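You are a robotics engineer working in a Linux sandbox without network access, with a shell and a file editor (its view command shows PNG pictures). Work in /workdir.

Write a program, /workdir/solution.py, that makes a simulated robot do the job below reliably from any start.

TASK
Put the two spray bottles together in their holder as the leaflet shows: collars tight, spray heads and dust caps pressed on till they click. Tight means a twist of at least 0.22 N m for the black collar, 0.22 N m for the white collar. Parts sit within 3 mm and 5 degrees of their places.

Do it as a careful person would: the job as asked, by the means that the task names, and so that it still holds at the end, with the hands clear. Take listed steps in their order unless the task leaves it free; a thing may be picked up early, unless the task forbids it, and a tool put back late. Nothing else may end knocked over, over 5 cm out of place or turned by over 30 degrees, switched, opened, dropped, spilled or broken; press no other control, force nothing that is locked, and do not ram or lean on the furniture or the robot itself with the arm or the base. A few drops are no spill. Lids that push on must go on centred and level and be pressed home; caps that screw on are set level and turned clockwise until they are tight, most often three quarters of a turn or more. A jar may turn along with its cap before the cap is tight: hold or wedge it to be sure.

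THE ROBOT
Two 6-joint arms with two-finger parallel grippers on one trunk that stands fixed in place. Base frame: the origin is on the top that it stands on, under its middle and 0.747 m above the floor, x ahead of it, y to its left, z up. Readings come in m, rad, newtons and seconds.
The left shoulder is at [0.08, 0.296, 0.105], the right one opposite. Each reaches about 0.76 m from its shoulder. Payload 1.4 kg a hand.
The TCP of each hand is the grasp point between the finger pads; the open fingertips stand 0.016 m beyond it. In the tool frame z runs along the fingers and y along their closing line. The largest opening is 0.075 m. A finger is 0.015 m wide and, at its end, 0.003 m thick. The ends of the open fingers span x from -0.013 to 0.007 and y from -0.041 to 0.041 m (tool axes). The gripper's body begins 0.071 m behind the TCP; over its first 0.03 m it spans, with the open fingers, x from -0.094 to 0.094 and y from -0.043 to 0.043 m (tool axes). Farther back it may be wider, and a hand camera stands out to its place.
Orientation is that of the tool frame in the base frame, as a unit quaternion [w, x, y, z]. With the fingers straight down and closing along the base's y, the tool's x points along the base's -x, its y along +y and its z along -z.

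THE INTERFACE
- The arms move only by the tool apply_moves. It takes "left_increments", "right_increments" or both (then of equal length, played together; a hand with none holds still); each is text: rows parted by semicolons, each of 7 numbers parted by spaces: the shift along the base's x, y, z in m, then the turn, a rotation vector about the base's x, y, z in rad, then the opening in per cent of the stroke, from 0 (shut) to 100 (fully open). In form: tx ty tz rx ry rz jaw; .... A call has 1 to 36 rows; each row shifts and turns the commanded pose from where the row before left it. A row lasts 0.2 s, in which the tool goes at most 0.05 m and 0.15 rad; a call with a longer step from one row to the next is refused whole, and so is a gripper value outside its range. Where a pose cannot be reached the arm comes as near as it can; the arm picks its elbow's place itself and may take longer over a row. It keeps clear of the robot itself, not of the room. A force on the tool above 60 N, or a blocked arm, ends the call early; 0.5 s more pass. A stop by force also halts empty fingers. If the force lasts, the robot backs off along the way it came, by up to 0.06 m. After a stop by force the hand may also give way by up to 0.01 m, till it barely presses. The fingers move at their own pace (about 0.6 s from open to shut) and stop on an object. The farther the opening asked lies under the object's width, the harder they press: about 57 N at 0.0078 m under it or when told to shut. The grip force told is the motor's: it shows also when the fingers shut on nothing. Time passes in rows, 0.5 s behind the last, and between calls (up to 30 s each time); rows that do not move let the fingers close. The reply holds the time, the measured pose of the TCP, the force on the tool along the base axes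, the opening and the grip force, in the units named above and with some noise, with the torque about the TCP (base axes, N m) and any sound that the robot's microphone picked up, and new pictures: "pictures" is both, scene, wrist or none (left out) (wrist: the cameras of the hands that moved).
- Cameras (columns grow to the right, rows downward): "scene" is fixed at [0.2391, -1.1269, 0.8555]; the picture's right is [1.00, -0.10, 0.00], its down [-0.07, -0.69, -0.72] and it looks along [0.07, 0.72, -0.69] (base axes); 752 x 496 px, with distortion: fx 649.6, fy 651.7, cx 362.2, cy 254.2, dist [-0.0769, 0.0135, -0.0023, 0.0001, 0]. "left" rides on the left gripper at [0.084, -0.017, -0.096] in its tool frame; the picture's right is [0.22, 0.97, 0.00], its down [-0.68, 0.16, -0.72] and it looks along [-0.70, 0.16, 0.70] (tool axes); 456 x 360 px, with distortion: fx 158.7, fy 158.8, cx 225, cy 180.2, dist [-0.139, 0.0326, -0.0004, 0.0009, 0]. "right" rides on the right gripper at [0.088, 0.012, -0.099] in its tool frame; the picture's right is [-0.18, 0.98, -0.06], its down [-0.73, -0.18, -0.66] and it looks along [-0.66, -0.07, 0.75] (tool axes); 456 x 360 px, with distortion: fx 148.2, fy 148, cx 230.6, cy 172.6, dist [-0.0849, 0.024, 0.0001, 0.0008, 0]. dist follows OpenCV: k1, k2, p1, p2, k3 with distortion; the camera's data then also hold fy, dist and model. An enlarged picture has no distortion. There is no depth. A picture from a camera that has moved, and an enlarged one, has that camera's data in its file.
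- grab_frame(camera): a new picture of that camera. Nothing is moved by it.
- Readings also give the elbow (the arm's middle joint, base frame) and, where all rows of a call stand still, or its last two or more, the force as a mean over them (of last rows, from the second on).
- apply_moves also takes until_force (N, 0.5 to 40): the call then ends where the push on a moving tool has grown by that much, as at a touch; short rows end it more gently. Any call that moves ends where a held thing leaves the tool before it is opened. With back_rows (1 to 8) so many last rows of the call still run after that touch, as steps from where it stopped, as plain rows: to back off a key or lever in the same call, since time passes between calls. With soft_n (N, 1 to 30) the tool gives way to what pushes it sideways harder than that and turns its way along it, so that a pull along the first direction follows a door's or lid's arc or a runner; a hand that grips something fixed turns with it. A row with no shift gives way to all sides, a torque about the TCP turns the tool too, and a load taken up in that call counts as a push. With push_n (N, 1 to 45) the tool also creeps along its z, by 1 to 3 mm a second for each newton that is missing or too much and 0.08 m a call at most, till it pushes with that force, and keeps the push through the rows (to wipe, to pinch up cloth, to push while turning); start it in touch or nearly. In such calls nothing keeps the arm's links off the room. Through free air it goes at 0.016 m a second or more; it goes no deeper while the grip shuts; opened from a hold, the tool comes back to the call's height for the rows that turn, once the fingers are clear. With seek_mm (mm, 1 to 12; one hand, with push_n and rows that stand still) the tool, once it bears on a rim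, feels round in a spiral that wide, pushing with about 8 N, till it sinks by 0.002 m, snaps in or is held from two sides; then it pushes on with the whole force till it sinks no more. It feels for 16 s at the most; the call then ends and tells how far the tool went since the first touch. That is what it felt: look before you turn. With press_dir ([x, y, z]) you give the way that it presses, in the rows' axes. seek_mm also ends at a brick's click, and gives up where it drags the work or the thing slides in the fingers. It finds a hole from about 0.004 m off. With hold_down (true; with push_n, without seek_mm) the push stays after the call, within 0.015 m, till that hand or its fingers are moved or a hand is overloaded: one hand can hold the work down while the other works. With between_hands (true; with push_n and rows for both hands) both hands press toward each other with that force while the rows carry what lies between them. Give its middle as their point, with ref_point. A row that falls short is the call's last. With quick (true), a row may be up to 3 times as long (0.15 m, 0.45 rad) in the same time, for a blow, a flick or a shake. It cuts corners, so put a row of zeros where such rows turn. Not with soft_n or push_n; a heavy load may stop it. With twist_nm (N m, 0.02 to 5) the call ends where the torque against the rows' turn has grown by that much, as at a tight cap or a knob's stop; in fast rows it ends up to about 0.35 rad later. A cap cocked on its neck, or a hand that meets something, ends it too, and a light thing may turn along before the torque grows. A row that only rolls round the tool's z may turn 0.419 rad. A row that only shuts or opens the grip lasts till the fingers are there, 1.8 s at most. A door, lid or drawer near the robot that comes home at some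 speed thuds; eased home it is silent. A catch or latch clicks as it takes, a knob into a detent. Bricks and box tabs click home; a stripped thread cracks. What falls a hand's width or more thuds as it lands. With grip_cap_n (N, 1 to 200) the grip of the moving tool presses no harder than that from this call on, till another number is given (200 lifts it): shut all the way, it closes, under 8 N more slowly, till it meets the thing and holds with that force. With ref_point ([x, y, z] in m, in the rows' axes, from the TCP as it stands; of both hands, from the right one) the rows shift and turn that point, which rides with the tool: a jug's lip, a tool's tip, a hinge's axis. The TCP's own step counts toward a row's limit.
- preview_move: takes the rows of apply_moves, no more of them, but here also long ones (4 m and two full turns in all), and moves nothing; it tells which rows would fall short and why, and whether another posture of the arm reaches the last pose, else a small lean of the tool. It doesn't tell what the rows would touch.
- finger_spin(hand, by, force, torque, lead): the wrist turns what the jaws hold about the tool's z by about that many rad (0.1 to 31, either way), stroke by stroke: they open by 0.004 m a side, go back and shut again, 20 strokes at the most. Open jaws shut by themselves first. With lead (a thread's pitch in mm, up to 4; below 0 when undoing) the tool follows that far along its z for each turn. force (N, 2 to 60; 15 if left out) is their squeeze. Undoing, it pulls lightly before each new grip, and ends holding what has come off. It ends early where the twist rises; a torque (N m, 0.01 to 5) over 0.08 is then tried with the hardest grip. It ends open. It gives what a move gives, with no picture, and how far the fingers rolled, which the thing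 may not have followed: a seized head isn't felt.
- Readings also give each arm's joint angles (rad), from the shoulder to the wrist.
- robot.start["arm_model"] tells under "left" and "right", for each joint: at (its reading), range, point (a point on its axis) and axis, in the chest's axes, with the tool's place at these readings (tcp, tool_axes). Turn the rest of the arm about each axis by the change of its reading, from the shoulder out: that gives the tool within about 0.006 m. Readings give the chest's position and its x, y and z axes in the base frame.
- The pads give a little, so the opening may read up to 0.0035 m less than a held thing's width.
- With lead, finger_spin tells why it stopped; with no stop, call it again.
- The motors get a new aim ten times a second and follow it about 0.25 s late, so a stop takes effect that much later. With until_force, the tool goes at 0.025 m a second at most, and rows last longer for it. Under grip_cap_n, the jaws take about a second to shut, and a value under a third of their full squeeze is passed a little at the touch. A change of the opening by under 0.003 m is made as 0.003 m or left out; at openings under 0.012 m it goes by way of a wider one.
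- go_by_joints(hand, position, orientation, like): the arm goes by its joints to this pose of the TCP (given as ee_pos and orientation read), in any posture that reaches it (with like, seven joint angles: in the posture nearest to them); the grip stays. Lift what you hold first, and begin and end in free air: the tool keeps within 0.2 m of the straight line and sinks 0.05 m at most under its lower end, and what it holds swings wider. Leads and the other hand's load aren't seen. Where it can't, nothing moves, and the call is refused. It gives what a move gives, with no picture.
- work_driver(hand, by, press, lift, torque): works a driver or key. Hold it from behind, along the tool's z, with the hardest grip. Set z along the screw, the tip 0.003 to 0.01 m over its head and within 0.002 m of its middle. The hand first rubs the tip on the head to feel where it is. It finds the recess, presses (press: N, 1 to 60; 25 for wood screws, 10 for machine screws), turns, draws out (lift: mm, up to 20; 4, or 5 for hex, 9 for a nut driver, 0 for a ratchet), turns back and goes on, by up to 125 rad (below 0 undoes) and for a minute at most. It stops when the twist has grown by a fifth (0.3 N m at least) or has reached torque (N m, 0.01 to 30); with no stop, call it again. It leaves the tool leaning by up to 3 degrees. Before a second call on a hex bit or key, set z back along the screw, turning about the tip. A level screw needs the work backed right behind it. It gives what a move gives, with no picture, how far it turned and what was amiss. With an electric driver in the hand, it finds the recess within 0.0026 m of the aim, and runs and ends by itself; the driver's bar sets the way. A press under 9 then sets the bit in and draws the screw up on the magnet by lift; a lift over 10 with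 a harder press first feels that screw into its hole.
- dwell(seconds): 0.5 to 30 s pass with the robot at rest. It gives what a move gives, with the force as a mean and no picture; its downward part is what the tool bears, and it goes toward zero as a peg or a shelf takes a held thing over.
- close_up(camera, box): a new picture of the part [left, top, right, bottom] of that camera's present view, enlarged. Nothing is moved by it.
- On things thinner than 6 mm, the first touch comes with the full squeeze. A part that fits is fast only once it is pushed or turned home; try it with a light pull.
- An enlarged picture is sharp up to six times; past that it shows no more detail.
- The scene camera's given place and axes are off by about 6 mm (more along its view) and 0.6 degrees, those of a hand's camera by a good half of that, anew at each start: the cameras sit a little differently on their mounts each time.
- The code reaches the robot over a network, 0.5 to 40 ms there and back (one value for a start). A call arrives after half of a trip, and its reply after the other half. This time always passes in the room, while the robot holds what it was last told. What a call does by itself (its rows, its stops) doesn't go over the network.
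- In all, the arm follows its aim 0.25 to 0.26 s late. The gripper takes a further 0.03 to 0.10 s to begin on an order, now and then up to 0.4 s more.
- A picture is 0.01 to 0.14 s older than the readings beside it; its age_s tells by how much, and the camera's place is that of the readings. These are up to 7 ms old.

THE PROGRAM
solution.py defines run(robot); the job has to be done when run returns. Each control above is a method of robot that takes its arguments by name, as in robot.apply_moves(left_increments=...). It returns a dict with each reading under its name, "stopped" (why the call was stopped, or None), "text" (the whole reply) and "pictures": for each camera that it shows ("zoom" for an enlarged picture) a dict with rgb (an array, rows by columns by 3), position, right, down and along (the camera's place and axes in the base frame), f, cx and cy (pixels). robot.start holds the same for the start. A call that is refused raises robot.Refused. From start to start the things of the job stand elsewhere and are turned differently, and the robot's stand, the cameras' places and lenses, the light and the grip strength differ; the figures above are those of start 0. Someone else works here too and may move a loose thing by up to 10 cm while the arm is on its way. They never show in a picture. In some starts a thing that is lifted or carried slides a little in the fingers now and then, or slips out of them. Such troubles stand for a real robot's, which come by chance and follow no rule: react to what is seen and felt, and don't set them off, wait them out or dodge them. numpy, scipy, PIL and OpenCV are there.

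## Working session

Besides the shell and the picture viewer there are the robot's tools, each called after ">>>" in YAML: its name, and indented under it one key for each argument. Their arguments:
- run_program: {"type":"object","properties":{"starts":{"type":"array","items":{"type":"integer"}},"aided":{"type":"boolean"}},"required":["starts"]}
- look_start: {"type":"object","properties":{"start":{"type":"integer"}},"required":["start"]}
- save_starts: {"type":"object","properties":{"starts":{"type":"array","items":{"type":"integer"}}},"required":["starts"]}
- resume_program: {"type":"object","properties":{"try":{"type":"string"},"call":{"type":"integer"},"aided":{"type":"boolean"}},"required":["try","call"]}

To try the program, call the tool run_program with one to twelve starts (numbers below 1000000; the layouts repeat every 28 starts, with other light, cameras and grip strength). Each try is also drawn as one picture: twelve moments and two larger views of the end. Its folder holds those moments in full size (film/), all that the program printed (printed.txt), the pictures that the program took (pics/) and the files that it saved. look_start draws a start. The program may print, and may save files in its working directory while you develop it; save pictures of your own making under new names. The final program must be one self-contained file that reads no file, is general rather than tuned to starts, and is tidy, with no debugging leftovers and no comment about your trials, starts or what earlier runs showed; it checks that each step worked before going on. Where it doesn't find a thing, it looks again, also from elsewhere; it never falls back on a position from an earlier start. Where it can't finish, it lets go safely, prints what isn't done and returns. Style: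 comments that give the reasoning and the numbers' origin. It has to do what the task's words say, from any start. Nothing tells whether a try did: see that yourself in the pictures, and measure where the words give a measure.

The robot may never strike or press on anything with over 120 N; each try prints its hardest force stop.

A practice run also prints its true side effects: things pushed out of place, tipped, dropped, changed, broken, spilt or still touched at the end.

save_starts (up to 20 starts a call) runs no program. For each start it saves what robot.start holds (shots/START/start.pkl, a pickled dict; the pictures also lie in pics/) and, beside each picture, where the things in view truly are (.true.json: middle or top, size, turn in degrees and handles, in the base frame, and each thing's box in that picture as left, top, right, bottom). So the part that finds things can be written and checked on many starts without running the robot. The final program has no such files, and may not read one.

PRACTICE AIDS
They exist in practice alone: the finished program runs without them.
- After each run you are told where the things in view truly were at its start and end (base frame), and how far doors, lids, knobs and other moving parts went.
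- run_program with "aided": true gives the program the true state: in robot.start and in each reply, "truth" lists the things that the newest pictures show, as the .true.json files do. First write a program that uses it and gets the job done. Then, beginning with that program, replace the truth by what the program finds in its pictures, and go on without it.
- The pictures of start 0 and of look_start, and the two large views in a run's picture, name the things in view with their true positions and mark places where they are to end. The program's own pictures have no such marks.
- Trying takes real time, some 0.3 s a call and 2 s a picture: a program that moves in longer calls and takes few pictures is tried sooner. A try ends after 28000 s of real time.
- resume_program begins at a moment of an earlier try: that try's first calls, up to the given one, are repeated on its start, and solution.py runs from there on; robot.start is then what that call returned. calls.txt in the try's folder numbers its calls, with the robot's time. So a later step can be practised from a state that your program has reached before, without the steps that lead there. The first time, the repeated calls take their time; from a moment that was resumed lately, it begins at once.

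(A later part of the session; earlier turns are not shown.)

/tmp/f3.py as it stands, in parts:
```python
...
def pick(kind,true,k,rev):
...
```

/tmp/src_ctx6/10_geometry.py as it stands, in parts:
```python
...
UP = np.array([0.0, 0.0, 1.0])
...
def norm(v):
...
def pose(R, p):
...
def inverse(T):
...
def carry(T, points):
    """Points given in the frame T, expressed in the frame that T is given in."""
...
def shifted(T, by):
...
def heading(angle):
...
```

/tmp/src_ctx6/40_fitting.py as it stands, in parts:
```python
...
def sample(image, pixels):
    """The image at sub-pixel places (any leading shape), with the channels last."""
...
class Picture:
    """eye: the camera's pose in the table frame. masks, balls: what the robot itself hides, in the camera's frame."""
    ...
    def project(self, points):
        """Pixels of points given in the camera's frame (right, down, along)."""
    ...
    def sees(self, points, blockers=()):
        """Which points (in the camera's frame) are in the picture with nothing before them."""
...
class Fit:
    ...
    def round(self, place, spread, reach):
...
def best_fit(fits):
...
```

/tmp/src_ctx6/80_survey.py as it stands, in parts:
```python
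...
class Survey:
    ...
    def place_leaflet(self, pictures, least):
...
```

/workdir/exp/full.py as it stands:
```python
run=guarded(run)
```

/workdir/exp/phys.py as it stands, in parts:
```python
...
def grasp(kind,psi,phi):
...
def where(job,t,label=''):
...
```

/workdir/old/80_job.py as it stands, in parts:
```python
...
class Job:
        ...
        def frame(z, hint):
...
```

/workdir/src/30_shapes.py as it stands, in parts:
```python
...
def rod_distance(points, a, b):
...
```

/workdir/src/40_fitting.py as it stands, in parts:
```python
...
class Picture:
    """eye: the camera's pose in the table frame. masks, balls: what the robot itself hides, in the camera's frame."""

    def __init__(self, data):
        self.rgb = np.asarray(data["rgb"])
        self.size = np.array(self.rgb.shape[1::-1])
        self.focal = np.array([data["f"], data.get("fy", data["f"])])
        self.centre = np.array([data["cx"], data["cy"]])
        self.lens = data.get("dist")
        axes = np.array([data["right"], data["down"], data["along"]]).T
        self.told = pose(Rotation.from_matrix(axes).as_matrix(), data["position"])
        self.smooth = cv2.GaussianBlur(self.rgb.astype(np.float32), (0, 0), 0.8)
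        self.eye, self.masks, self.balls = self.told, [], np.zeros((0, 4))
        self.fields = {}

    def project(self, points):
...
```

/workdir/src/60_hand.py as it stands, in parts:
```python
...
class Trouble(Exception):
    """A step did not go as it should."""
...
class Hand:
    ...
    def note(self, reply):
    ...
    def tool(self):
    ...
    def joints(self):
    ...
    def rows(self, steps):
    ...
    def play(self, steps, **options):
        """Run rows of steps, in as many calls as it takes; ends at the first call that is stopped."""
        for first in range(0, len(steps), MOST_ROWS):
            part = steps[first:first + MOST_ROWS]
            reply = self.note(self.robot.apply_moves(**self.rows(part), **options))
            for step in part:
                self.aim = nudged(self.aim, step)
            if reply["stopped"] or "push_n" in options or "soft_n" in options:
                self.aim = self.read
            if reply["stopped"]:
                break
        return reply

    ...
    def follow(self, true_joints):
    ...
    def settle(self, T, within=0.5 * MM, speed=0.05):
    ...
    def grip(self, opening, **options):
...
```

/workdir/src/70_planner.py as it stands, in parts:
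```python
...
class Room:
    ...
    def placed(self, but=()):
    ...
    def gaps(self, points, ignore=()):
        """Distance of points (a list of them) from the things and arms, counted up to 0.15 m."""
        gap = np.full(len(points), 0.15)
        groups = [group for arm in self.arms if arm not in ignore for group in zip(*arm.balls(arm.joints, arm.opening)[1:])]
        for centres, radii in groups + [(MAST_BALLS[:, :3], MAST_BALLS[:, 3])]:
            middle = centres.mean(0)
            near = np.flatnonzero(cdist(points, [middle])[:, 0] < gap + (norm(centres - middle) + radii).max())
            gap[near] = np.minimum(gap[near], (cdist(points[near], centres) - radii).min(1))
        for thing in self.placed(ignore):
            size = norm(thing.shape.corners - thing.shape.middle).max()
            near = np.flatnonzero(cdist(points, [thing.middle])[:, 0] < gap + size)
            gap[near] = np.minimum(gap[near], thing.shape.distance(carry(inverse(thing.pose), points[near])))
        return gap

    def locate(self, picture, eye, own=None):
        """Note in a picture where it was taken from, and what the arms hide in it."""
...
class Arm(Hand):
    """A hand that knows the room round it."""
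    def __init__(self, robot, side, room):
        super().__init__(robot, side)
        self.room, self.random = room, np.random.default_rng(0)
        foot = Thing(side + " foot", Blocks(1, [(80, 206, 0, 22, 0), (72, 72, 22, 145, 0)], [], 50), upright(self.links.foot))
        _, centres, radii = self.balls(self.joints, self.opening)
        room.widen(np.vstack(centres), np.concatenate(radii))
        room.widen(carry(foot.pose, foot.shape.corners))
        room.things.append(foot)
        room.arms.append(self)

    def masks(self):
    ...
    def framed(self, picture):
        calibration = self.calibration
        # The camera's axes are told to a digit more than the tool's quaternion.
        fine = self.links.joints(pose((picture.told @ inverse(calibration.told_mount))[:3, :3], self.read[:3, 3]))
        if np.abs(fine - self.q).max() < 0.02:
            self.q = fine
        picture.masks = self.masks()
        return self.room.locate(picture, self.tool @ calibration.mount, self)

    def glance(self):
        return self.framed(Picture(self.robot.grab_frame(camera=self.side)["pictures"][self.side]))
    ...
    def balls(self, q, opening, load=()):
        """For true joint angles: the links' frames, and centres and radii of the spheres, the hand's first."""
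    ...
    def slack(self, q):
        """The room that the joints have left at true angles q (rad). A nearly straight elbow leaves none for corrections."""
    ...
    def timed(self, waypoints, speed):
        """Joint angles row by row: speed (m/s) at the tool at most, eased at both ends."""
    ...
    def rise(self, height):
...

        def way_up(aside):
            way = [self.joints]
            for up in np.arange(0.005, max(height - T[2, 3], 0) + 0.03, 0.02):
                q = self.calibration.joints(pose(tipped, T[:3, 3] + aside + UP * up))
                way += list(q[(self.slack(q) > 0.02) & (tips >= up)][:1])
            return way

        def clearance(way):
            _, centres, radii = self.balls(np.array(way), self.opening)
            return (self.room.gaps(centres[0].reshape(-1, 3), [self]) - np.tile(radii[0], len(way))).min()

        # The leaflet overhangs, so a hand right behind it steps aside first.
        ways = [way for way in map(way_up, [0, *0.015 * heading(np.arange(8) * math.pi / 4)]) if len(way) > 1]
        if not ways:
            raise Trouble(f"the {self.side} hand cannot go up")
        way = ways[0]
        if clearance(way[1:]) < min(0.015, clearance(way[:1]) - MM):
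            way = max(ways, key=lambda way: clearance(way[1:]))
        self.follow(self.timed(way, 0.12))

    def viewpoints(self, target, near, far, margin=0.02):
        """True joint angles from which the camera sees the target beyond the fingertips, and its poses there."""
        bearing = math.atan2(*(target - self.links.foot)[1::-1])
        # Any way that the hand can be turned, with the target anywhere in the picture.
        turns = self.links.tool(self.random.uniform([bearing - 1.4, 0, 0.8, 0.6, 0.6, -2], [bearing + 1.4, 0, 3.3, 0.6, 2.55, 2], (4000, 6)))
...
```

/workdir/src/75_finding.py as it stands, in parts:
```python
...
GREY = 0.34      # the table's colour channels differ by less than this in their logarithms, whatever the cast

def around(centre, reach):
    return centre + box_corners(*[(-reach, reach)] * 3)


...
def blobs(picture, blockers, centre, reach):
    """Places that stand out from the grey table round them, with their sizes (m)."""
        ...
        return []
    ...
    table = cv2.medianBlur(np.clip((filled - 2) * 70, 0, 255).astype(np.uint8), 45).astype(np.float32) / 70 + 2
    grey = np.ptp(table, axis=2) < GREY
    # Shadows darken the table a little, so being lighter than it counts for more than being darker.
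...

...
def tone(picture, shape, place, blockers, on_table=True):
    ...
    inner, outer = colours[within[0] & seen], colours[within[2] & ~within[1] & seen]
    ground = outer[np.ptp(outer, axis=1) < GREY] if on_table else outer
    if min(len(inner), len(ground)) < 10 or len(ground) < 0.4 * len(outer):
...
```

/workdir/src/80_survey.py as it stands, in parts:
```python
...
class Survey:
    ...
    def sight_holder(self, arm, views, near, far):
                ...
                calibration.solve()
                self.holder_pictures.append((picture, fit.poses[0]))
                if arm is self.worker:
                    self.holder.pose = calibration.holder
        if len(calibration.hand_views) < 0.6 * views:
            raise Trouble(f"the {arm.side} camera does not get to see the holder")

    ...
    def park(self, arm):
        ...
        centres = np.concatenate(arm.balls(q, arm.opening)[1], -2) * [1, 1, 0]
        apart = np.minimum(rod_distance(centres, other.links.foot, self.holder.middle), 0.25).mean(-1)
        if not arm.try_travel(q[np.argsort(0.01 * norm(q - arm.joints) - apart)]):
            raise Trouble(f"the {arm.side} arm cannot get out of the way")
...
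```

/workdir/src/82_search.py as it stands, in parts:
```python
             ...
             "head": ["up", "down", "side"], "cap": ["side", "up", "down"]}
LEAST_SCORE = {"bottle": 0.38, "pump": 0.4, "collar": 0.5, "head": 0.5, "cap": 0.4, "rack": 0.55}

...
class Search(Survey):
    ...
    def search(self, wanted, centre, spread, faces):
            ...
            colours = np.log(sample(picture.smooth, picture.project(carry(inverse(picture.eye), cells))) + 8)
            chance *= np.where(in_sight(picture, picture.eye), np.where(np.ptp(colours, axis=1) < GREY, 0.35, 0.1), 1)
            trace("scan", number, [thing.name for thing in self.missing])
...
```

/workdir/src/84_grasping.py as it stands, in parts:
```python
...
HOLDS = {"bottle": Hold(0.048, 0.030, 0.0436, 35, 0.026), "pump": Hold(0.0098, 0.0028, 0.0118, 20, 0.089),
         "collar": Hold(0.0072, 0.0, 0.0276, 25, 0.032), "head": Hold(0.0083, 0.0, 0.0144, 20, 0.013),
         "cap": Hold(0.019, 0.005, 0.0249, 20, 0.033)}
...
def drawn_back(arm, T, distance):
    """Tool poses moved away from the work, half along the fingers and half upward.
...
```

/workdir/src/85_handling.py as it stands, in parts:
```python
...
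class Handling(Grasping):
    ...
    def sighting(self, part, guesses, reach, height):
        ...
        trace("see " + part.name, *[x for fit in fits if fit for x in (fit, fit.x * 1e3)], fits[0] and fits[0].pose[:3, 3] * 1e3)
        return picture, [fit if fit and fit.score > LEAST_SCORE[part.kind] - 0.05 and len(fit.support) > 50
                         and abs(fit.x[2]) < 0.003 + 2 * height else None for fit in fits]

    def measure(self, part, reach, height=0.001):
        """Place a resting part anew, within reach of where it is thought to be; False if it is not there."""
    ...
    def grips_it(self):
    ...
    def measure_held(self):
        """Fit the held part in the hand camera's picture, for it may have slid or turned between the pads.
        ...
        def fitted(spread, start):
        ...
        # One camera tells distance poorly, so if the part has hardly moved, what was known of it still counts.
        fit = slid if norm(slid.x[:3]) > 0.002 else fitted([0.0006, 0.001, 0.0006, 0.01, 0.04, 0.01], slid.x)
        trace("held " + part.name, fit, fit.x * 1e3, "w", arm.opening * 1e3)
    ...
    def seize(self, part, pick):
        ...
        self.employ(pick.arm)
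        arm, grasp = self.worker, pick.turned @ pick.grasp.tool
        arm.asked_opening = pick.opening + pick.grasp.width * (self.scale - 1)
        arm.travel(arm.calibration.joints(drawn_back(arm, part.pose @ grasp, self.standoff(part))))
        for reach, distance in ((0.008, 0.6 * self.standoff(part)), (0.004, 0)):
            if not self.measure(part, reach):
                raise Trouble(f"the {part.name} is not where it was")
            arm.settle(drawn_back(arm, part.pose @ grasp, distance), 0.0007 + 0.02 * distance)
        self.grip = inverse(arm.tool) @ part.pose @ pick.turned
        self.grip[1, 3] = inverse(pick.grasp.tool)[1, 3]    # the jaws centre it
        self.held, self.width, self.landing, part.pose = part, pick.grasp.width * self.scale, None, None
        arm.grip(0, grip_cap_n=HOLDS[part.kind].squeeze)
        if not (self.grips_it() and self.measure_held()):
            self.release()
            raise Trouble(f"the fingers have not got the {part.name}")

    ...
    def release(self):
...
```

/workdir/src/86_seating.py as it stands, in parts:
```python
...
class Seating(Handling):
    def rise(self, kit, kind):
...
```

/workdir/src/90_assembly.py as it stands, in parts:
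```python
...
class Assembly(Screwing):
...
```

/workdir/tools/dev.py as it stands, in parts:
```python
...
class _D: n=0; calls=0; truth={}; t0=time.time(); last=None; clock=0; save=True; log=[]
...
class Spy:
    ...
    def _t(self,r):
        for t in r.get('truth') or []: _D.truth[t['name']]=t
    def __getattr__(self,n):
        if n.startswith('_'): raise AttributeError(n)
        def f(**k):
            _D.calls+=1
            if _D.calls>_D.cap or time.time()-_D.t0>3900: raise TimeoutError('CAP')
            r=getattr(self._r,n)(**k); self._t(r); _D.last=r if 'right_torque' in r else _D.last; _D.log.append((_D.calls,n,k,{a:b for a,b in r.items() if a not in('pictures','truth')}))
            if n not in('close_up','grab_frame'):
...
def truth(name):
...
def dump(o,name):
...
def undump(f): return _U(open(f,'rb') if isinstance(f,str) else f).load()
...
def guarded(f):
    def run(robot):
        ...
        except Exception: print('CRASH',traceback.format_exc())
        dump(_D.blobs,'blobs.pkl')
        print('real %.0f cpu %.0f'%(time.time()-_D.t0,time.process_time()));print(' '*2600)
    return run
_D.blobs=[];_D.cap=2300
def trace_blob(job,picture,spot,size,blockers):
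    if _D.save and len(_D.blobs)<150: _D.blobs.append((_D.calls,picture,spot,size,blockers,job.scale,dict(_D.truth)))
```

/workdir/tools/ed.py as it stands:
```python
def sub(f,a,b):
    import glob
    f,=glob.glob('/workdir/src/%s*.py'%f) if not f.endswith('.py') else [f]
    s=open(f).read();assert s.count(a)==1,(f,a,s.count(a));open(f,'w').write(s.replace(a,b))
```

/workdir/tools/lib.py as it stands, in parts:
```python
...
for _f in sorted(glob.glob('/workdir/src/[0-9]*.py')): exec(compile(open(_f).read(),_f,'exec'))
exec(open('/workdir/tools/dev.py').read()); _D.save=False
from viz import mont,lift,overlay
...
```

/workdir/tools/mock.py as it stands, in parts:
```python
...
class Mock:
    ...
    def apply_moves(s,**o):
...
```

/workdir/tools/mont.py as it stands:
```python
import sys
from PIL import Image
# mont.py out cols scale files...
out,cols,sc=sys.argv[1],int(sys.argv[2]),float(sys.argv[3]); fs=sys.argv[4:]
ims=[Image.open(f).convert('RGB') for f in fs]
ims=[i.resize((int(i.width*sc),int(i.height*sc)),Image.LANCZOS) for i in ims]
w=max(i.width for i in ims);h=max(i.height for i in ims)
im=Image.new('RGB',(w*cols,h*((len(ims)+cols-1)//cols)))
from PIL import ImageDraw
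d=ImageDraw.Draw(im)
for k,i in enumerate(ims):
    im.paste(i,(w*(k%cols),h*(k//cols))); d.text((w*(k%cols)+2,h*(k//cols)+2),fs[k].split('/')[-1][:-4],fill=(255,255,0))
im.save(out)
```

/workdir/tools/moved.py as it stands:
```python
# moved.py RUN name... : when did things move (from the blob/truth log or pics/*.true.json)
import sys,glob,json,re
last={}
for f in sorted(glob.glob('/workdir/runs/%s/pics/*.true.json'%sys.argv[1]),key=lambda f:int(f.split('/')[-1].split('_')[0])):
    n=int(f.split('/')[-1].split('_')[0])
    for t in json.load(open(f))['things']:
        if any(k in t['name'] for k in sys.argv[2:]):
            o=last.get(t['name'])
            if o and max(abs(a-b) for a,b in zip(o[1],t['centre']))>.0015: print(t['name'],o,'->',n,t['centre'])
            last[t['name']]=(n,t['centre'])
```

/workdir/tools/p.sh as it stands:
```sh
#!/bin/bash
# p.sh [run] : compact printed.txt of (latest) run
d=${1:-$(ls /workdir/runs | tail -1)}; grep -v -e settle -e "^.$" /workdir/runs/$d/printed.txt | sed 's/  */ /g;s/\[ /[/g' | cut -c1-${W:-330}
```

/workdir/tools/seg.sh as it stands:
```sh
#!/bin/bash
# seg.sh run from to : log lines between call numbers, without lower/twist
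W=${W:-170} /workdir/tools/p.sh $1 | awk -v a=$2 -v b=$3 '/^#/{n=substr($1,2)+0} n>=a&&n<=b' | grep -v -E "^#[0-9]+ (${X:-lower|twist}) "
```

```bash
cd /workdir && rm tools/moved.py; python - <<'E'
s=open('/workdir/tools/dev.py').read()
s=s.replace("""        for t in r.get('truth') or []: _D.truth[t['name']]=t""","""        for t in r.get('truth') or []:
            o=_D.truth.get(t['name'])
            if o and t['name'].split()[-1] in('leaflet','rack') and norm(np.subtract(o['centre'],t['centre']))>.0025: print('MOVED',t['name'],o['call'],_D.calls,np.subtract(t['centre'],o['centre'])[:2]*1e3)
            _D.truth[t['name']]=dict(t,call=_D.calls)""")
s=s.replace("; _D.log.append((_D.calls,n,k,{a:b for a,b in r.items() if a not in('pictures','truth')}))","")
s=s.replace("if _D.save and len(_D.blobs)<150: _D.blobs.append((_D.calls,picture,spot,size,blockers,job.scale,dict(_D.truth)))","if _D.save: dump((picture,spot,size,blockers,job.scale,_D.truth),'blob%04d.pkl'%_D.calls)")
s=s.replace("\n        dump(_D.blobs,'blobs.pkl')","").replace("_D.cap=2300","_D.cap=1800")
s=s.replace("print('real %.0f cpu %.0f'%(time.time()-_D.t0,time.process_time()))","import resource;print('real %.0f cpu %.0f MB %d'%(time.time()-_D.t0,time.process_time(),resource.getrusage(0).ru_maxrss/1e3))")
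open('/workdir/tools/dev.py','w').write(s)
E
head -4 runs/034_start154/printed.txt | cut -c1-150; sed -n 1,3p runs/034_start154/calls.txt | cut -c1-260; W=125 X='lower|scan|holder|fingers' tools/seg.sh 034_start164 757 868 | cut -c1-200 | grep -v "^#.* pump"; python tools/mont.py /tmp/m.png 4 0.6 $(ls runs/034_start164/f*held_black_head* | head -1) $(ls runs/034_start164/f*see_white_pump* | sed -n 2p) $(ls runs/034_start159/f*held_clear_cap* | head -1) $(ls runs/034_start166/f*held_grey_cap* | head -1) $(ls runs/034_start154/f*held_white_pump* | head -1) $(ls runs/034_start164/f2*see_blue* | head -3)
```

```text
#0 leaflet 1.712 [0.4  0.02] 0.987
#3 leaflet 1.868 [ 0.39 -0.01] 0.999
#4 holder [f1 s0.20 sh1.00 su0.8]
#5 holder [f2 s0.79 sh1.00 su2.2]
1 3.8 s apply_moves
2 7.3 s apply_moves
3 7.4 s grab_frame
CHECKPOINT head0_757 757 real 1776
#760 see black head [f192 s0.77 sh1.00 su0.3] [0.78 0.35 0.67 -0.49] [f193 s0.64 sh1.00 su0.2] [0.78 0.35 -0.35 -0.06] [233.9
#760 lead 0.136
#760 plan black head right goal 1 tilt 15 w 0.014 costs [0.19 0.16 0.28 0. ] play 0.012
#760 margin 0.012
#761 >> apply_moves right hand out of reach, approached as far as the arm can: row 7 (row 7: the arm would meet the other arm
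#762 see black head [f194 s0.82 sh1.00 su0.1] [-0.39 0.24 -0.09 0.05] [233.59 -21.96 -0.25]
#769 see black head [f195 s0.78 sh1.00 su0.2] [0.32 0.4 0.21 0.02] [233.91 -21.57 -0.04]
black head: the fingers have not got the black head
#779 TROUBLE TRUE [0.239, -0.025, -0.001] z[-0.009, 0.006] yaw 18 tilt 0
#780 >> apply_moves right hand out of reach, approached as far as the arm can: row 9 (row 9: joint 4 at its end (1 is at the 
#781 see amber bottle [f196 s0.50 sh0.36 su1.3] [2.74 1.06 2.58 0.16] [139.23 -175.7 10.75]
#782 see blue bottle [f197 s0.53 sh0.57 su0.8] [1.2 0.4 1.52 -1.29] [128.79 -242.57 9.69]
CHECKPOINT head0_783 783 real 1829
#786 >> apply_moves right hand out of reach, approached as far as the arm can: row 2 (row 2: joint 6 at its end (1 is at the 
#796 >> apply_moves right hand out of reach, approached as far as the arm can: row 1 (row 1: joint 6 at its end (1 is at the 
#808 >> apply_moves right hand out of reach, approached as far as the arm can: row 19 (row 19: joint 6 at its end (1 is at th
#813 >> apply_moves right hand out of reach, approached as far as the arm can: row 1 (row 1: joint 6 at its end (1 is at the 
#816 >> apply_moves right hand out of reach, approached as far as the arm can: row 5 (row 5: joint 6 at its end (1 is at the 
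#821 >> apply_moves right hand out of reach, approached as far as the arm can: row 1 (row 1: joint 6 at its end (1 is at the 
#822 >> apply_moves right hand out of reach, approached as far as the arm can: row 1 (row 1: joint 6 at its end (1 is at the 
#827 >> apply_moves right hand out of reach, approached as far as the arm can: row 6 (row 6: joint 4 at its end (1 is at the 
#835 margin 0.012
#836 >> apply_moves right hand out of reach, approached as far as the arm can: row 1 (row 1: joint 4 at its end (1 is at the 
#837 >> apply_moves right hand out of reach, approached as far as the arm can: row 1 (row 1: joint 4 at its end (1 is at the 
black head: not found: black head
#858 TROUBLE TRUE [0.239, -0.025, -0.001] z[-0.009, 0.006] yaw 18 tilt 0
#859 >> apply_moves right hand out of reach, approached as far as the arm can: row 4 (row 4: joint 6 at its end (1 is at the 
#860 see amber bottle [f217 s0.36 sh0.30 su1.7] [-20.29 22.73 -2.77 -0.02] [116.19 -154.02 5.41]
#861 see blue bottle [f218 s0.82 sh0.12 su1.7] [-2.88 0.97 -3.48 -0.09] [124.71 -242.01 4.69]
#861 margin 0.012
#862 >> apply_moves right hand out of reach, approached as far as the arm can: row 1 (row 1: joint 6 at its end (1 is at the 
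#863 see blue bottle [f219 s0.83 sh0.10 su1.9] [-2.75 1.06 -3.85 -0.1 ] [124.84 -241.91 4.33]
#864 >> apply_moves right hand out of reach, approached as far as the arm can: row 1 (row 1: joint 6 at its end (1 is at the 
#865 see blue bottle [f220 s0.80 sh0.11 su2.1] [-2.72 1.16 -4.28 -0.12] [124.87 -241.81 3.89]
CHECKPOINT bottle1_865 865 real 2783
#866 >> apply_moves right hand out of reach, approached as far as the arm can: row 1 (row 1: joint 4, 6 at its end (1 is at t
blue bottle: the arm was stopped on its way (stopped in row 2 (right hand): the force on the tool passed its limit at 107 N (
#866 TROUBLE TRUE [0.133, -0.245, 0.046] z[-0.001, 0.092] yaw -99 tilt 0
#867 >> apply_moves stops so far: 1, the hardest at 107 N
#868 see amber bottle [f221 s0.41 sh0.68 su1.3] [4.94 -4.59 2.47 0.38] [141.42 -181.34 10.64]
CHECKPOINT bottle1_868 868 real 2786ls: cannot access 'runs/034_start164/f*held_black_head*': No such file or directory
```

View /tmp/m.png

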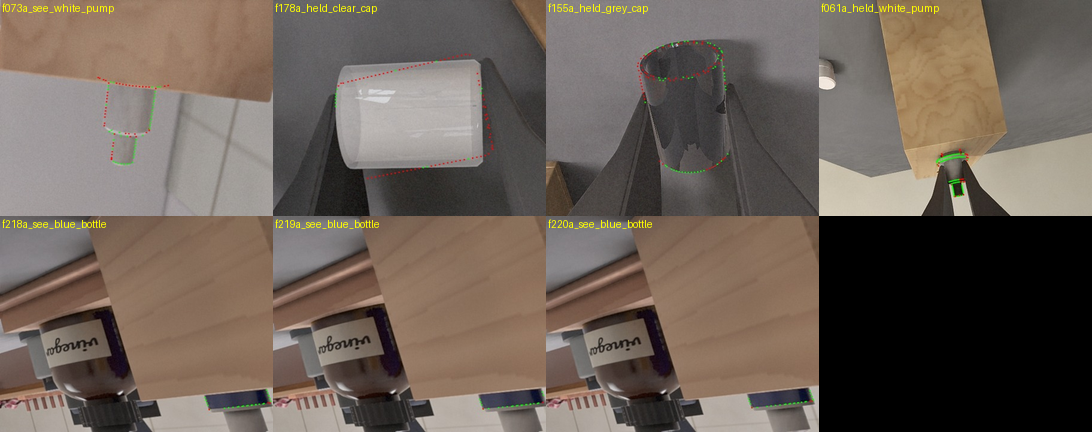

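```bash
cd /workdir && grep -h "^#761\|^#786" runs/034_start164/printed.txt | cut -c90-420; grep -c "out of reach, app" runs/03[34]_*/printed.txt | grep -v ":0"; cat > /tmp/e.py <<'E'
exec(open('/workdir/tools/ed.py').read())
sub('60','''            if reply["stopped"] or "push_n" in options or "soft_n" in options:
                self.aim = self.read
            if reply["stopped"]:
                break
''','''            if "out of reach" in reply["text"] and not reply["stopped"]:
                reply = {**reply, "stopped": "a row fell short"}
            if reply["stopped"]:    # the robot goes on from where the tool has got to
                self.aim = self.read
                break
''')
sub('70','''        groups = [group for arm in self.arms if arm not in ignore for group in zip(*arm.balls(arm.joints, arm.opening)[1:])]
''','''        groups = [(centres, radii + 0.012)    # the robot keeps its arms apart by a margin of its own
                  for arm in self.arms if arm not in ignore for centres, radii in zip(*arm.balls(arm.joints, arm.opening)[1:])]
''')
s=open('/workdir/src/70_planner.py').read()
a=s.index('        def way_up(aside)');b=s.index('    def viewpoints')
s=s[:a]+'''        def way_up(aside):
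            way = []
            for step in [aside / 2 + UP * 0.002] + [aside + UP * up for up in np.arange(0.005, max(height - T[2, 3], 0) + 0.03, 0.02)]:
                q = self.calibration.joints(pose(tipped, T[:3, 3] + step))
                way += list(q[(self.slack(q) > 0.02) & (tips >= step[2])][:1])
            return way

        def clearance(way, ignore=()):
            _, centres, radii = self.balls(np.array(way), self.opening)
            gaps = self.room.gaps(centres[0].reshape(-1, 3), [self, *ignore]).reshape(len(way), -1) - radii[0]
            return gaps.min(1)

        # The leaflet overhangs, so a hand right beside it steps aside first.
        asides = [np.zeros(3)] + [far * heading(k * math.pi / 4) for far in (0.015, 0.03) for k in range(8)]
        ways = list(filter(None, map(way_up, asides)))
        if not ways:
            raise Trouble(f"the {self.side} hand cannot go up")
        if clearance(ways[0], [thing for thing in self.room.things if thing.kind != "leaflet"]).min() < 0.03:
            ways.sort(key=lambda way: np.exp(-clearance(way) / 0.005).mean())
        self.follow(self.timed([self.joints] + ways[0], 0.12))

'''+s[b:]
open('/workdir/src/70_planner.py','w').write(s)
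sub('80','''        apart = np.minimum(rod_distance(centres, other.links.foot, self.holder.middle), 0.25).mean(-1)
''','''        work = [thing.middle for thing in self.room.placed() if thing.kind in self.shapes]
        apart = np.minimum(np.min([rod_distance(centres, other.links.foot, place) for place in work], 0), 0.25).mean(-1)
''')
sub('82','LEAST_SCORE = {"bottle": 0.38, "pump": 0.4, "collar": 0.5,','LEAST_SCORE = {"bottle": 0.38, "pump": 0.4, "collar": 0.43,')
sub('85','''fit.score > LEAST_SCORE[part.kind] - 0.05 and len(fit.support) > 50
''','''fit.score > LEAST_SCORE[part.kind] - 0.1 and len(fit.support) > 50 and fit.share > 0.15
''')
sub('85','''            if not self.measure(part, reach):
                raise Trouble(f"the {part.name} is not where it was")
            arm.settle(drawn_back(arm, part.pose @ grasp, distance), 0.0007 + 0.02 * distance)
        self.grip = inverse(arm.tool) @ part.pose @ pick.turned
        self.grip[1, 3] = inverse(pick.grasp.tool)[1, 3]    # the jaws centre it
''','''            if not self.measure(part, reach) and distance and wary:
                raise Trouble(f"the {part.name} is not where it was")
            arm.settle(drawn_back(arm, part.pose @ grasp, distance), 0.0007 + 0.02 * distance)
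        grips = [inverse(arm.tool) @ part.pose @ turned for turned in (pick.turned, np.eye(4))]    # swivelled by the jaws, or not
        grips = [shifted(grip, carry(inverse(pick.grasp.tool) - grip, UP * HOLDS[part.kind].height) * [0, 1, 0]) for grip in grips]    # and centred
''')
sub('85','''        if not (self.grips_it() and self.measure_held()):
            self.release()
''','''        for self.grip in grips:
            if self.grips_it() and self.measure_held():
                return
        self.grip = grips[0]
        if wary or not self.grips_it():
            self.release()
''')
sub('85','''        arm, grasp = self.worker, pick.turned @ pick.grasp.tool
''','''        arm, grasp = self.worker, pick.turned @ pick.grasp.tool
        wary = self.tries[part] % 2    # by the next try it has been seen afresh, so then it is these views that are poor
''')
sub('85','fit = slid if norm(slid.x[:3]) > 0.002 else fitted([0.0006, 0.001, 0.0006, 0.01, 0.04, 0.01], slid.x)','''stayed = best_fit(fitted([0.0006, 0.001, 0.0006, 0.01, 0.04, 0.01], start) for start in (None, slid.x))
        fit = slid if norm(slid.x[:3]) > 0.002 and slid.score > stayed.score else stayed''')
E
python /tmp/e.py
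W=140 X='lower|pump' tools/seg.sh 034_start142 599 700 | cut -c1-125 | grep -v "^#.* is " | head -22;  python tools/mont.py /tmp/m.png 6 0.45 $(ls runs/034_start142/f*is_*cap*) $(ls runs/034_start159/f*see_grey_cap* | sed -n 3p)
```

```text
row 7: the arm would meet the other arm; short by 0.013 m and 0.14 rad)
row 2: joint 6 at its end (1 is at the shoulder); short by 0.013 m and 0.122 rad)
runs/033_start15/printed.txt:23
runs/034_start164/printed.txt:16
#601 see clear cap [f148 s0.12 sh1.00 su1.1] [-27.4 17.66 -0.11 87.75] [f149 s0.13 sh1.00 su1.3] [-29.7 17.54 -0.99 13.16] [1
#605 found clear cap [120.72 -500.7 10.5 ] [0.68 -0.74 0. ] TRUE [0.173, -0.328, 0.008] z[-0.006, 0.022] yaw -123 tilt 90
#605 scan 0 []
#607 see clear cap [f152 s0.18 sh1.00 su1.2] [-7.41 15.59 2.05 -14.97] [f153 s0.17 sh1.00 su1.1] [-8.84 17.21 1.8 -18.58] [10
#613 found clear cap [71.94 -521.27 19.02] [0.68 -0.73 0. ] TRUE [0.173, -0.328, 0.008] z[-0.006, 0.022] yaw -123 tilt 90
#613 scan 0 []
#615 see clear cap [f156 s0.16 sh1.00 su0.4] [6.79 2.44 0.53 -1.01] [f157 s0.16 sh1.00 su0.2] [6.41 2.77 0.12 -1.93] [67.43 -
#620 found clear cap [98.01 -456.53 12.42] [0.68 -0.73 0. ] TRUE [0.173, -0.328, 0.008] z[-0.006, 0.022] yaw -123 tilt 90
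#620 scan 0 []
#622 see clear cap [f160 s0.25 sh1.00 su1.0] [-10.61 5.08 1.86 2.71] [f161 s0.26 sh1.00 su1.0] [-11.6 6.14 1.84 3.15] [76.06 
clear cap: the clear cap is not found
#622 TROUBLE TRUE [0.173, -0.328, 0.008] z[-0.006, 0.022] yaw -123 tilt 90
#625 see amber bottle [f162 s0.64 sh0.58 su0.1] [0.69 0.29 0.14 -0.48] [198.98 -213.52 8.01]
#626 see black pump [f163 s0.45 sh0.67 su1.0] [-0.48 -1.67 2.09 0.38] [198.5 -215.19 98.98]
#627 see blue bottle [f164 s0.48 sh0.66 su0.1] [-1.58 0.66 -0.07 0.31] [240.76 -260.1 7.81]
CHECKPOINT cap1_627 627 real 1201
#634 found clear cap [66.52 -599.53 12.79] [0.68 -0.73 0. ] TRUE [0.173, -0.328, 0.008] z[-0.006, 0.022] yaw -123 tilt 90
#634 scan 0 []
#636 see clear cap [f167 s0.16 sh1.00 su0.2] [-4.92 4.91 0.09 0.58] [f168 s0.17 sh1.00 su0.3] [-5.67 5.64 -0.03 0.79] [50.32 
#654 scan 0 ['clear cap']
#670 scan 1 ['clear cap']
#685 found clear cap [165.67 -325.97 11.21] [0.84 -0.55 0. ] TRUE [0.173, -0.328, 0.008] z[-0.006, 0.022] yaw -123 tilt 90
```

View /tmp/m.png

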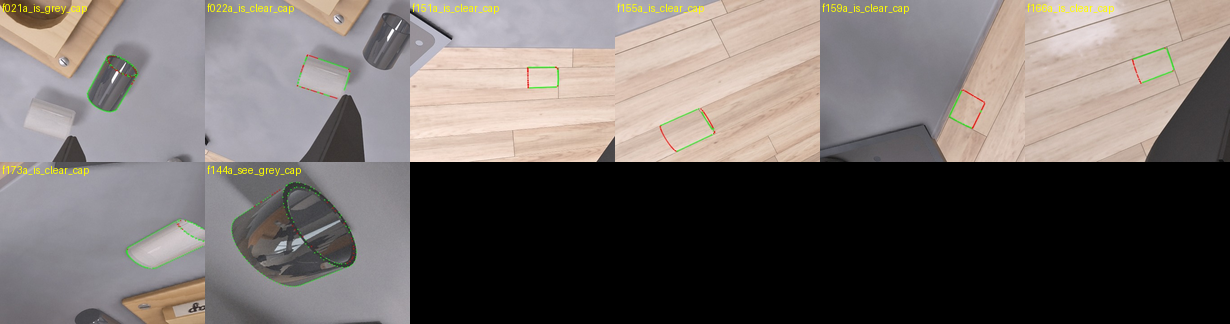

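```bash
cd /workdir && cat > /tmp/e.py <<'E'
exec(open('/workdir/tools/ed.py').read())
sub('60','''                reply = {**reply, "stopped": "a row fell short"}
''','''                # The robot's aim is now unknown. A stop resets it, and friction trips the lightest one at any stir.
                stir = np.outer([1, 1, -1, -1], [0, 0, 0.003, 0, 0, 0])
                reply = {**self.note(self.robot.apply_moves(**self.rows(stir), until_force=0.5)), "stopped": "a row fell short"}
''')
sub('40','''        self.fields = {}
''','''        self.table_warmth, self.fields = np.inf, {}
''')
sub('40','''    """eye: the camera's pose in the table frame. masks, balls: what the robot itself hides, in the camera's frame."""
''','''    """eye: the camera's pose in the table frame. masks, balls: what the robot itself hides, in the camera's frame.

    table_warmth: the log ratio of red to blue in which this camera shows the table, once that is known.
    """
''')
sub('70','''        picture.masks = self.masks()
''','''        picture.masks = self.masks()
        if self.table_warmths:
            picture.table_warmth = np.median(self.table_warmths)
''')
sub('70','''        self.room, self.random = room, np.random.default_rng(0)
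''','''        self.room, self.random, self.table_warmths = room, np.random.default_rng(0), []
''')
sub('80','''                self.holder_pictures.append((picture, fit.poses[0]))
''','''                self.holder_pictures.append((picture, fit.poses[0]))
                beside = carry(fit.poses[0], heading(np.arange(40) * math.pi / 20) * [0.125, 0.085, 0])
                colours = np.log(sample(picture.smooth, picture.project(beside)) + 4)
                arm.table_warmths += list(colours[picture.sees(beside) & (np.ptp(colours, axis=1) < GREY)] @ [1, 0, -1])
''')
sub('75','''def around(centre''','''def like_table(picture, colours):
    """Which log colours may be the table's. Pale floor boards are nearly as grey, but warmer by 0.25."""
    return (np.ptp(colours, axis=-1) < GREY) & (colours @ [1, 0, -1] < picture.table_warmth + 0.16)


def around(centre''')
sub('75','grey = np.ptp(table, axis=2) < GREY','grey = like_table(picture, table)')
sub('75','outer[np.ptp(outer, axis=1) < GREY]','outer[like_table(picture, outer)]')
sub('82','np.where(np.ptp(colours, axis=1) < GREY, 0.35','np.where(like_table(picture, colours), 0.35')
E
python /tmp/e.py; cat >> tools/dev.py <<'E'
Arm.table_warmths=[];Picture.table_warmth=np.inf
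E
cat > /tmp/a.py <<'E'
exec(open('/workdir/tools/lib.py').read())
for n in (140,142,143,150,154,159,164,166):
    T,F=[],[]
    for call,p,spot,size,bl,sc,tr in undump(f'runs/034_start{n}/blobs.pkl'):
        ring=carry(inverse(p.eye),spot*[1,1,0]+.03*heading(np.arange(60)*math.pi/30));c=np.log(sample(p.smooth,p.project(ring))+4);c=c[p.sees(ring,bl)&(np.ptp(c,axis=1)<GREY)]
        if len(c)<20: continue
        w=np.median(c@[1,0,-1]);real=any(norm(np.array(t['centre'][:2])-spot[:2])<.025 for t in tr.values())
        (T if real else F).append(w)
    print(n,'parts',np.percentile(T,[0,50,100]).round(2),'other',np.percentile(F,[10,30,50,70,90]).round(2))
E
python /tmp/a.py; python tools/build.py exp/full.py
```

```text
140 parts [-0.05  0.02  0.06] other [-0.02  0.01  0.02  0.04  0.17]
142 parts [-0.08 -0.05 -0.04] other [-0.06 -0.01  0.15  0.25  0.27]
143 parts [-0.11 -0.06 -0.05] other [-0.09 -0.07 -0.06 -0.05 -0.03]
150 parts [0.05 0.06 0.07] other [-0.01  0.01  0.05  0.07  0.12]
154 parts [0.04 0.07 0.11] other [0.05 0.06 0.06 0.08 0.13]
159 parts [-0.07 -0.01  0.01] other [-0.04 -0.01 -0.    0.    0.03]
164 parts [-0.04 -0.02  0.05] other [-0.02 -0.01 -0.    0.03  0.2 ]
166 parts [0.01 0.05 0.07] other [0.02 0.04 0.05 0.07 0.09]
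```

```bash
cd /workdir && sed -i 's/table_warmth + 0.16/table_warmth + 0.14/' src/75_finding.py && python tools/build.py exp/full.py && cat > /tmp/a.py <<'E'
exec(open('/workdir/tools/lib.py').read());exec(open('/workdir/tools/mock.py').read())
for n in (14,0):
    S=Assembly(Mock(n));S.place_leaflet([S.room.locate(S.scene,S.scene.told)],1.2)
    for a in S.room.arms: p=a.tool[:3,3];t=time.time();a.rise(.34);print(n,a.side,p,a.tool[:3,3]-p,time.time()-t)
E
python /tmp/a.py
```

```text
#0 leaflet 1.854 [0.395 0.001] 0.975
14 left [0.385 0.221 0.128] [-0.     0.029  0.225] 0.25318169593811035
14 right [ 0.394 -0.296  0.121] [0.    0.    0.245] 0.21456623077392578
#0 leaflet 1.998 [ 0.482 -0.172] 0.936
0 left [0.296 0.243 0.126] [-0.    -0.     0.225] 0.19550299644470215
0 right [ 0.186 -0.627  0.117] [-0.001 -0.     0.245] 0.21367478370666504
```

>>> run_program:
  starts: [140,141,143,145,154,164,166]
  aided: true

```text
start 140: the program ran to its end; ended at 1444 s after 1214 calls; force stops 0; side effects: none; picture: runs/035_start140/film.png
truly, at the start (base frame, m): amber glass bottle middle [0.189, -0.432, 0.038], turned 28.0 degrees; black spray pump middle [0.431, -0.431, 0.053], turned 37.0 degrees; blue glass bottle middle [0.21, -0.073, 0.038], turned -161.0 degrees; white spray pump middle [0.474, -0.47, 0.053], turned -174.0 degrees; black collar middle [0.457, -0.245, 0.003], turned 51.0 degrees; black spray head middle [0.339, -0.211, 0.0], turned 37.0 degrees; grey dust cap middle [0.4, -0.533, 0.006], turned 1.0 degrees; white spray head middle [0.56, -0.51, 0.0], turned 13.0 degrees; clear dust cap middle [0.628, -0.652, 0.006], turned 5.0 degrees; pump rack middle [0.452, -0.451, 0.037], turned -43.0 degrees
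truly, at the end (base frame, m): amber glass bottle middle [0.307, -0.321, 0.046], turned -8.0 degrees; blue glass bottle middle [0.357, -0.363, 0.046], turned 93.0 degrees; white spray pump middle [0.358, -0.364, 0.063], turned -27.0 degrees; black collar middle [0.307, -0.321, 0.092], turned 38.0 degrees; grey dust cap middle [0.307, -0.321, 0.113], turned 145.0 degrees; white collar middle [0.357, -0.363, 0.092], turned -72.0 degrees; white spray head middle [0.358, -0.364, 0.117], turned 53.0 degrees; clear dust cap middle [0.357, -0.363, 0.113], turned 174.0 degrees; pump rack middle [0.452, -0.451, 0.037], turned -43.0 degrees; leaflet middle [0.568, -0.132, 0.119], turned -57.0 degrees

start 141: the program ran to its end; ended at 1729 s after 1800 calls; force stops 0; side effects: none; picture: runs/035_start141/film.png
truly, at the start (base frame, m): amber glass bottle middle [0.241, 0.37, 0.044], turned 172.0 degrees; blue glass bottle middle [0.147, 0.423, 0.044], turned 106.0 degrees; white spray pump middle [0.131, 0.004, 0.059], turned -110.0 degrees; black collar middle [0.291, -0.036, 0.008], turned -143.0 degrees; black spray head middle [0.273, 0.2, 0.005], turned -92.0 degrees; grey dust cap middle [0.215, -0.179, 0.01], turned 152.0 degrees; white collar middle [0.035, 0.159, 0.008], turned -87.0 degrees; white spray head middle [0.269, 0.487, 0.005], turned 41.0 degrees; clear dust cap middle [0.247, 0.098, 0.01], turned 96.0 degrees; leaflet middle [0.426, 0.21, 0.127], turned -94.0 degrees; pump rack middle [0.139, 0.032, 0.043], turned -106.0 degrees
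truly, at the end (base frame, m): amber glass bottle middle [0.176, 0.271, 0.052], turned 162.0 degrees; black spray pump middle [0.175, 0.271, 0.069], turned -23.0 degrees; blue glass bottle middle [0.165, 0.203, 0.052], turned 7.0 degrees; white spray pump middle [0.165, 0.203, 0.069], turned -70.0 degrees; black collar middle [0.249, 0.032, 0.012], turned 109.0 degrees; black spray head middle [0.273, 0.2, 0.005], turned -92.0 degrees; white collar middle [0.035, 0.159, 0.008], turned -87.0 degrees; white spray head middle [0.269, 0.487, 0.005], turned 41.0 degrees; clear dust cap middle [0.247, 0.098, 0.01], turned 96.0 degrees; pump rack middle [0.139, 0.032, 0.043], turned -106.0 degrees

start 143: the program ran to its end; ended at 1276 s after 1103 calls; force stops 0; side effects: none; picture: runs/035_start143/film.png
truly, at the start (base frame, m): amber glass bottle middle [0.329, 0.358, 0.039], turned 59.0 degrees; black spray pump middle [0.124, 0.14, 0.054], turned 94.0 degrees; blue glass bottle middle [0.556, 0.395, 0.039], turned 95.0 degrees; white spray pump middle [0.158, 0.186, 0.054], turned -53.0 degrees; black collar middle [0.375, 0.465, 0.004], turned -169.0 degrees; black spray head middle [0.006, 0.166, 0.002], turned -7.0 degrees; grey dust cap middle [0.269, 0.08, 0.007], turned -35.0 degrees; white collar middle [0.236, 0.38, 0.004], turned -67.0 degrees; white spray head middle [0.276, 0.455, 0.002], turned 153.0 degrees; clear dust cap middle [0.059, 0.072, 0.007], turned 34.0 degrees; leaflet middle [0.526, 0.056, 0.128], turned -139.0 degrees; pump rack middle [0.141, 0.163, 0.038], turned -126.0 degrees
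truly, at the end (base frame, m): amber glass bottle middle [0.284, 0.296, 0.047], turned -173.0 degrees; black spray pump middle [0.285, 0.296, 0.063], turned -50.0 degrees; blue glass bottle middle [0.24, 0.249, 0.047], turned -127.0 degrees; white spray pump middle [0.241, 0.25, 0.063], turned 113.0 degrees; black collar middle [0.284, 0.296, 0.092], turned 162.0 degrees; black spray head middle [0.285, 0.296, 0.117], turned 63.0 degrees; grey dust cap middle [0.284, 0.296, 0.113], turned 150.0 degrees; white collar middle [0.24, 0.249, 0.092], turned -95.0 degrees; white spray head middle [0.241, 0.25, 0.117], turned 93.0 degrees; clear dust cap middle [0.24, 0.249, 0.113], turned 176.0 degrees; pump rack middle [0.141, 0.163, 0.038], turned -126.0 degrees; leaflet middle [0.526, 0.056, 0.128], turned -139.0 degrees

start 145: the program ran to its end; ended at 1564 s after 1397 calls; force stops 0; side effects: none; picture: runs/035_start145/film.png
truly, at the start (base frame, m): amber glass bottle middle [0.099, -0.127, 0.039], turned 135.0 degrees; black spray pump middle [0.416, -0.466, 0.054], turned 17.0 degrees; blue glass bottle middle [0.333, -0.294, 0.039], turned 99.0 degrees; white spray pump middle [0.415, -0.522, 0.054], turned -29.0 degrees; black collar middle [0.542, -0.54, 0.005], turned 130.0 degrees; black spray head middle [0.439, -0.681, 0.003], turned 32.0 degrees; grey dust cap middle [0.454, -0.288, 0.008], turned -29.0 degrees; white collar middle [0.155, -0.419, 0.005], turned -2.0 degrees; white spray head middle [0.653, -0.5, 0.003], turned 126.0 degrees; clear dust cap middle [0.379, -0.213, 0.008], turned -52.0 degrees; pump rack middle [0.415, -0.494, 0.039], turned -92.0 degrees; leaflet middle [0.514, -0.132, 0.126], turned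 -52.0 degrees
truly, at the end (base frame, m): amber glass bottle middle [0.259, -0.327, 0.047], turned 6.0 degrees; blue glass bottle middle [0.304, -0.374, 0.047], turned 32.0 degrees; white spray pump middle [0.303, -0.374, 0.063], turned 137.0 degrees; black collar middle [0.259, -0.327, 0.091], turned 158.0 degrees; grey dust cap middle [0.26, -0.327, 0.113], turned 178.0 degrees; white collar middle [0.304, -0.374, 0.091], turned 50.0 degrees; white spray head middle [0.303, -0.374, 0.116], turned 122.0 degrees; clear dust cap middle [0.304, -0.374, 0.112], turned 144.0 degrees; pump rack middle [0.415, -0.494, 0.039], turned -92.0 degrees; leaflet middle [0.514, -0.132, 0.126], turned -52.0 degrees

start 154: the program ran to its end; ended at 1754 s after 1694 calls; force stops 0; side effects: none; picture: runs/035_start154/film.png
truly, at the start (base frame, m): amber glass bottle middle [0.252, -0.258, 0.044], turned 10.0 degrees; black spray pump middle [0.68, -0.301, 0.059], turned 151.0 degrees; blue glass bottle middle [0.353, -0.318, 0.044], turned -103.0 degrees; white spray pump middle [0.624, -0.282, 0.059], turned -8.0 degrees; black collar middle [0.565, -0.174, 0.008], turned -147.0 degrees; black spray head middle [0.677, -0.14, 0.005], turned -71.0 degrees; grey dust cap middle [0.457, -0.159, 0.01], turned -60.0 degrees; white collar middle [0.219, -0.138, 0.008], turned 153.0 degrees; white spray head middle [0.618, -0.365, 0.005], turned 92.0 degrees; clear dust cap middle [0.444, -0.367, 0.01], turned 38.0 degrees; leaflet middle [0.411, 0.119, 0.134], turned -10.0 degrees; pump rack middle [0.652, -0.292, 0.043], turned -19.0 degrees
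truly, at the end (base frame, m): amber glass bottle middle [0.382, -0.213, 0.052], turned -99.0 degrees; black spray pump middle [0.382, -0.214, 0.069], turned -8.0 degrees; blue glass bottle middle [0.447, -0.231, 0.052], turned -76.0 degrees; white spray pump middle [0.447, -0.23, 0.069], turned -8.0 degrees; black collar middle [0.382, -0.213, 0.098], turned -139.0 degrees; black spray head middle [0.385, -0.212, 0.129], turned -62.0 degrees; grey dust cap middle [0.457, -0.159, 0.01], turned -60.0 degrees; white collar middle [0.447, -0.231, 0.098], turned -102.0 degrees; white spray head middle [0.447, -0.23, 0.124], turned 102.0 degrees; clear dust cap middle [0.447, -0.231, 0.12], turned -20.0 degrees; pump rack middle [0.651, -0.292, 0.043], turned -19.0 degrees; leaflet middle [0.411, 0.119, 0.134], turned -10.0 degrees

start 164: the program ran to its end; ended at 1242 s after 931 calls; force stops 0; side effects: none; picture: runs/035_start164/film.png
truly, at the start (base frame, m): amber glass bottle middle [0.219, -0.195, 0.038], turned -91.0 degrees; black spray pump middle [0.267, -0.365, 0.053], turned -141.0 degrees; blue glass bottle middle [0.035, -0.152, 0.038], turned -60.0 degrees; white spray pump middle [0.251, -0.308, 0.053], turned -16.0 degrees; black collar middle [0.067, -0.603, 0.002], turned 75.0 degrees; black spray head middle [0.239, -0.025, -0.001], turned 18.0 degrees; grey dust cap middle [0.044, -0.082, 0.004], turned 18.0 degrees; white collar middle [-0.055, -0.516, 0.002], turned 118.0 degrees; white spray head middle [0.135, -0.533, -0.001], turned 27.0 degrees; clear dust cap middle [0.171, -0.372, 0.004], turned -134.0 degrees; pump rack middle [0.259, -0.337, 0.037], turned -74.0 degrees; leaflet middle [0.47, -0.203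, 0.116], turned -104.0 degrees
truly, at the end (base frame, m): amber glass bottle middle [0.141, -0.179, 0.046], turned 61.0 degrees; blue glass bottle middle [0.133, -0.245, 0.046], turned -99.0 degrees; white spray pump middle [0.133, -0.244, 0.063], turned -27.0 degrees; black collar middle [0.141, -0.179, 0.092], turned 104.0 degrees; grey dust cap middle [0.141, -0.179, 0.114], turned 74.0 degrees; white collar middle [0.156, 0.025, 0.002], turned -158.0 degrees; clear dust cap middle [0.171, -0.372, 0.004], turned -134.0 degrees; pump rack middle [0.252, -0.326, 0.037], turned -71.0 degrees; leaflet middle [0.47, -0.203, 0.116], turned -104.0 degrees

start 166: the program ran to its end; ended at 1825 s after 1800 calls; force stops 0; side effects: mist soap cap on the floor; mist soap is still touched; picture: runs/035_start166/film.png
truly, at the start (base frame, m): amber glass bottle middle [0.49, -0.216, 0.039], turned 5.0 degrees; black spray pump middle [0.481, -0.431, 0.054], turned -16.0 degrees; blue glass bottle middle [0.254, -0.14, 0.039], turned 160.0 degrees; white spray pump middle [0.525, -0.467, 0.054], turned 79.0 degrees; black collar middle [0.147, -0.079, 0.004], turned -50.0 degrees; black spray head middle [0.377, -0.527, 0.001], turned -57.0 degrees; grey dust cap middle [0.493, -0.336, 0.007], turned -38.0 degrees; white collar middle [0.646, -0.259, 0.004], turned 151.0 degrees; white spray head middle [0.685, -0.546, 0.001], turned 64.0 degrees; clear dust cap middle [0.353, -0.441, 0.007], turned -127.0 degrees; leaflet middle [0.406, 0.006, 0.134], turned -28.0 degrees; pump rack middle [0.503, -0.449, 0.038], turned -40.0 degrees
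truly, at the end (base frame, m): amber glass bottle middle [0.31, -0.283, 0.047], turned 61.0 degrees; black spray pump middle [0.309, -0.284, 0.064], turned 165.0 degrees; blue glass bottle middle [0.356, -0.309, 0.066], turned -37.0 degrees; white spray pump middle [0.356, -0.31, 0.082], turned 53.0 degrees; black collar middle [0.31, -0.283, 0.093], turned -103.0 degrees; black spray head middle [0.309, -0.284, 0.118], turned -17.0 degrees; grey dust cap middle [0.493, -0.336, 0.007], turned -38.0 degrees; white collar middle [0.355, -0.314, 0.111], turned -49.0 degrees; white spray head middle [0.35, -0.32, 0.137], turned -147.0 degrees; clear dust cap middle [-0.038, -0.564, -0.733], turned 63.0 degrees; pump rack middle [0.503, -0.449, 0.038], turned -40.0 degrees; leaflet middle [0.406, 0.006, 0.134], turned -28.0 degrees
```

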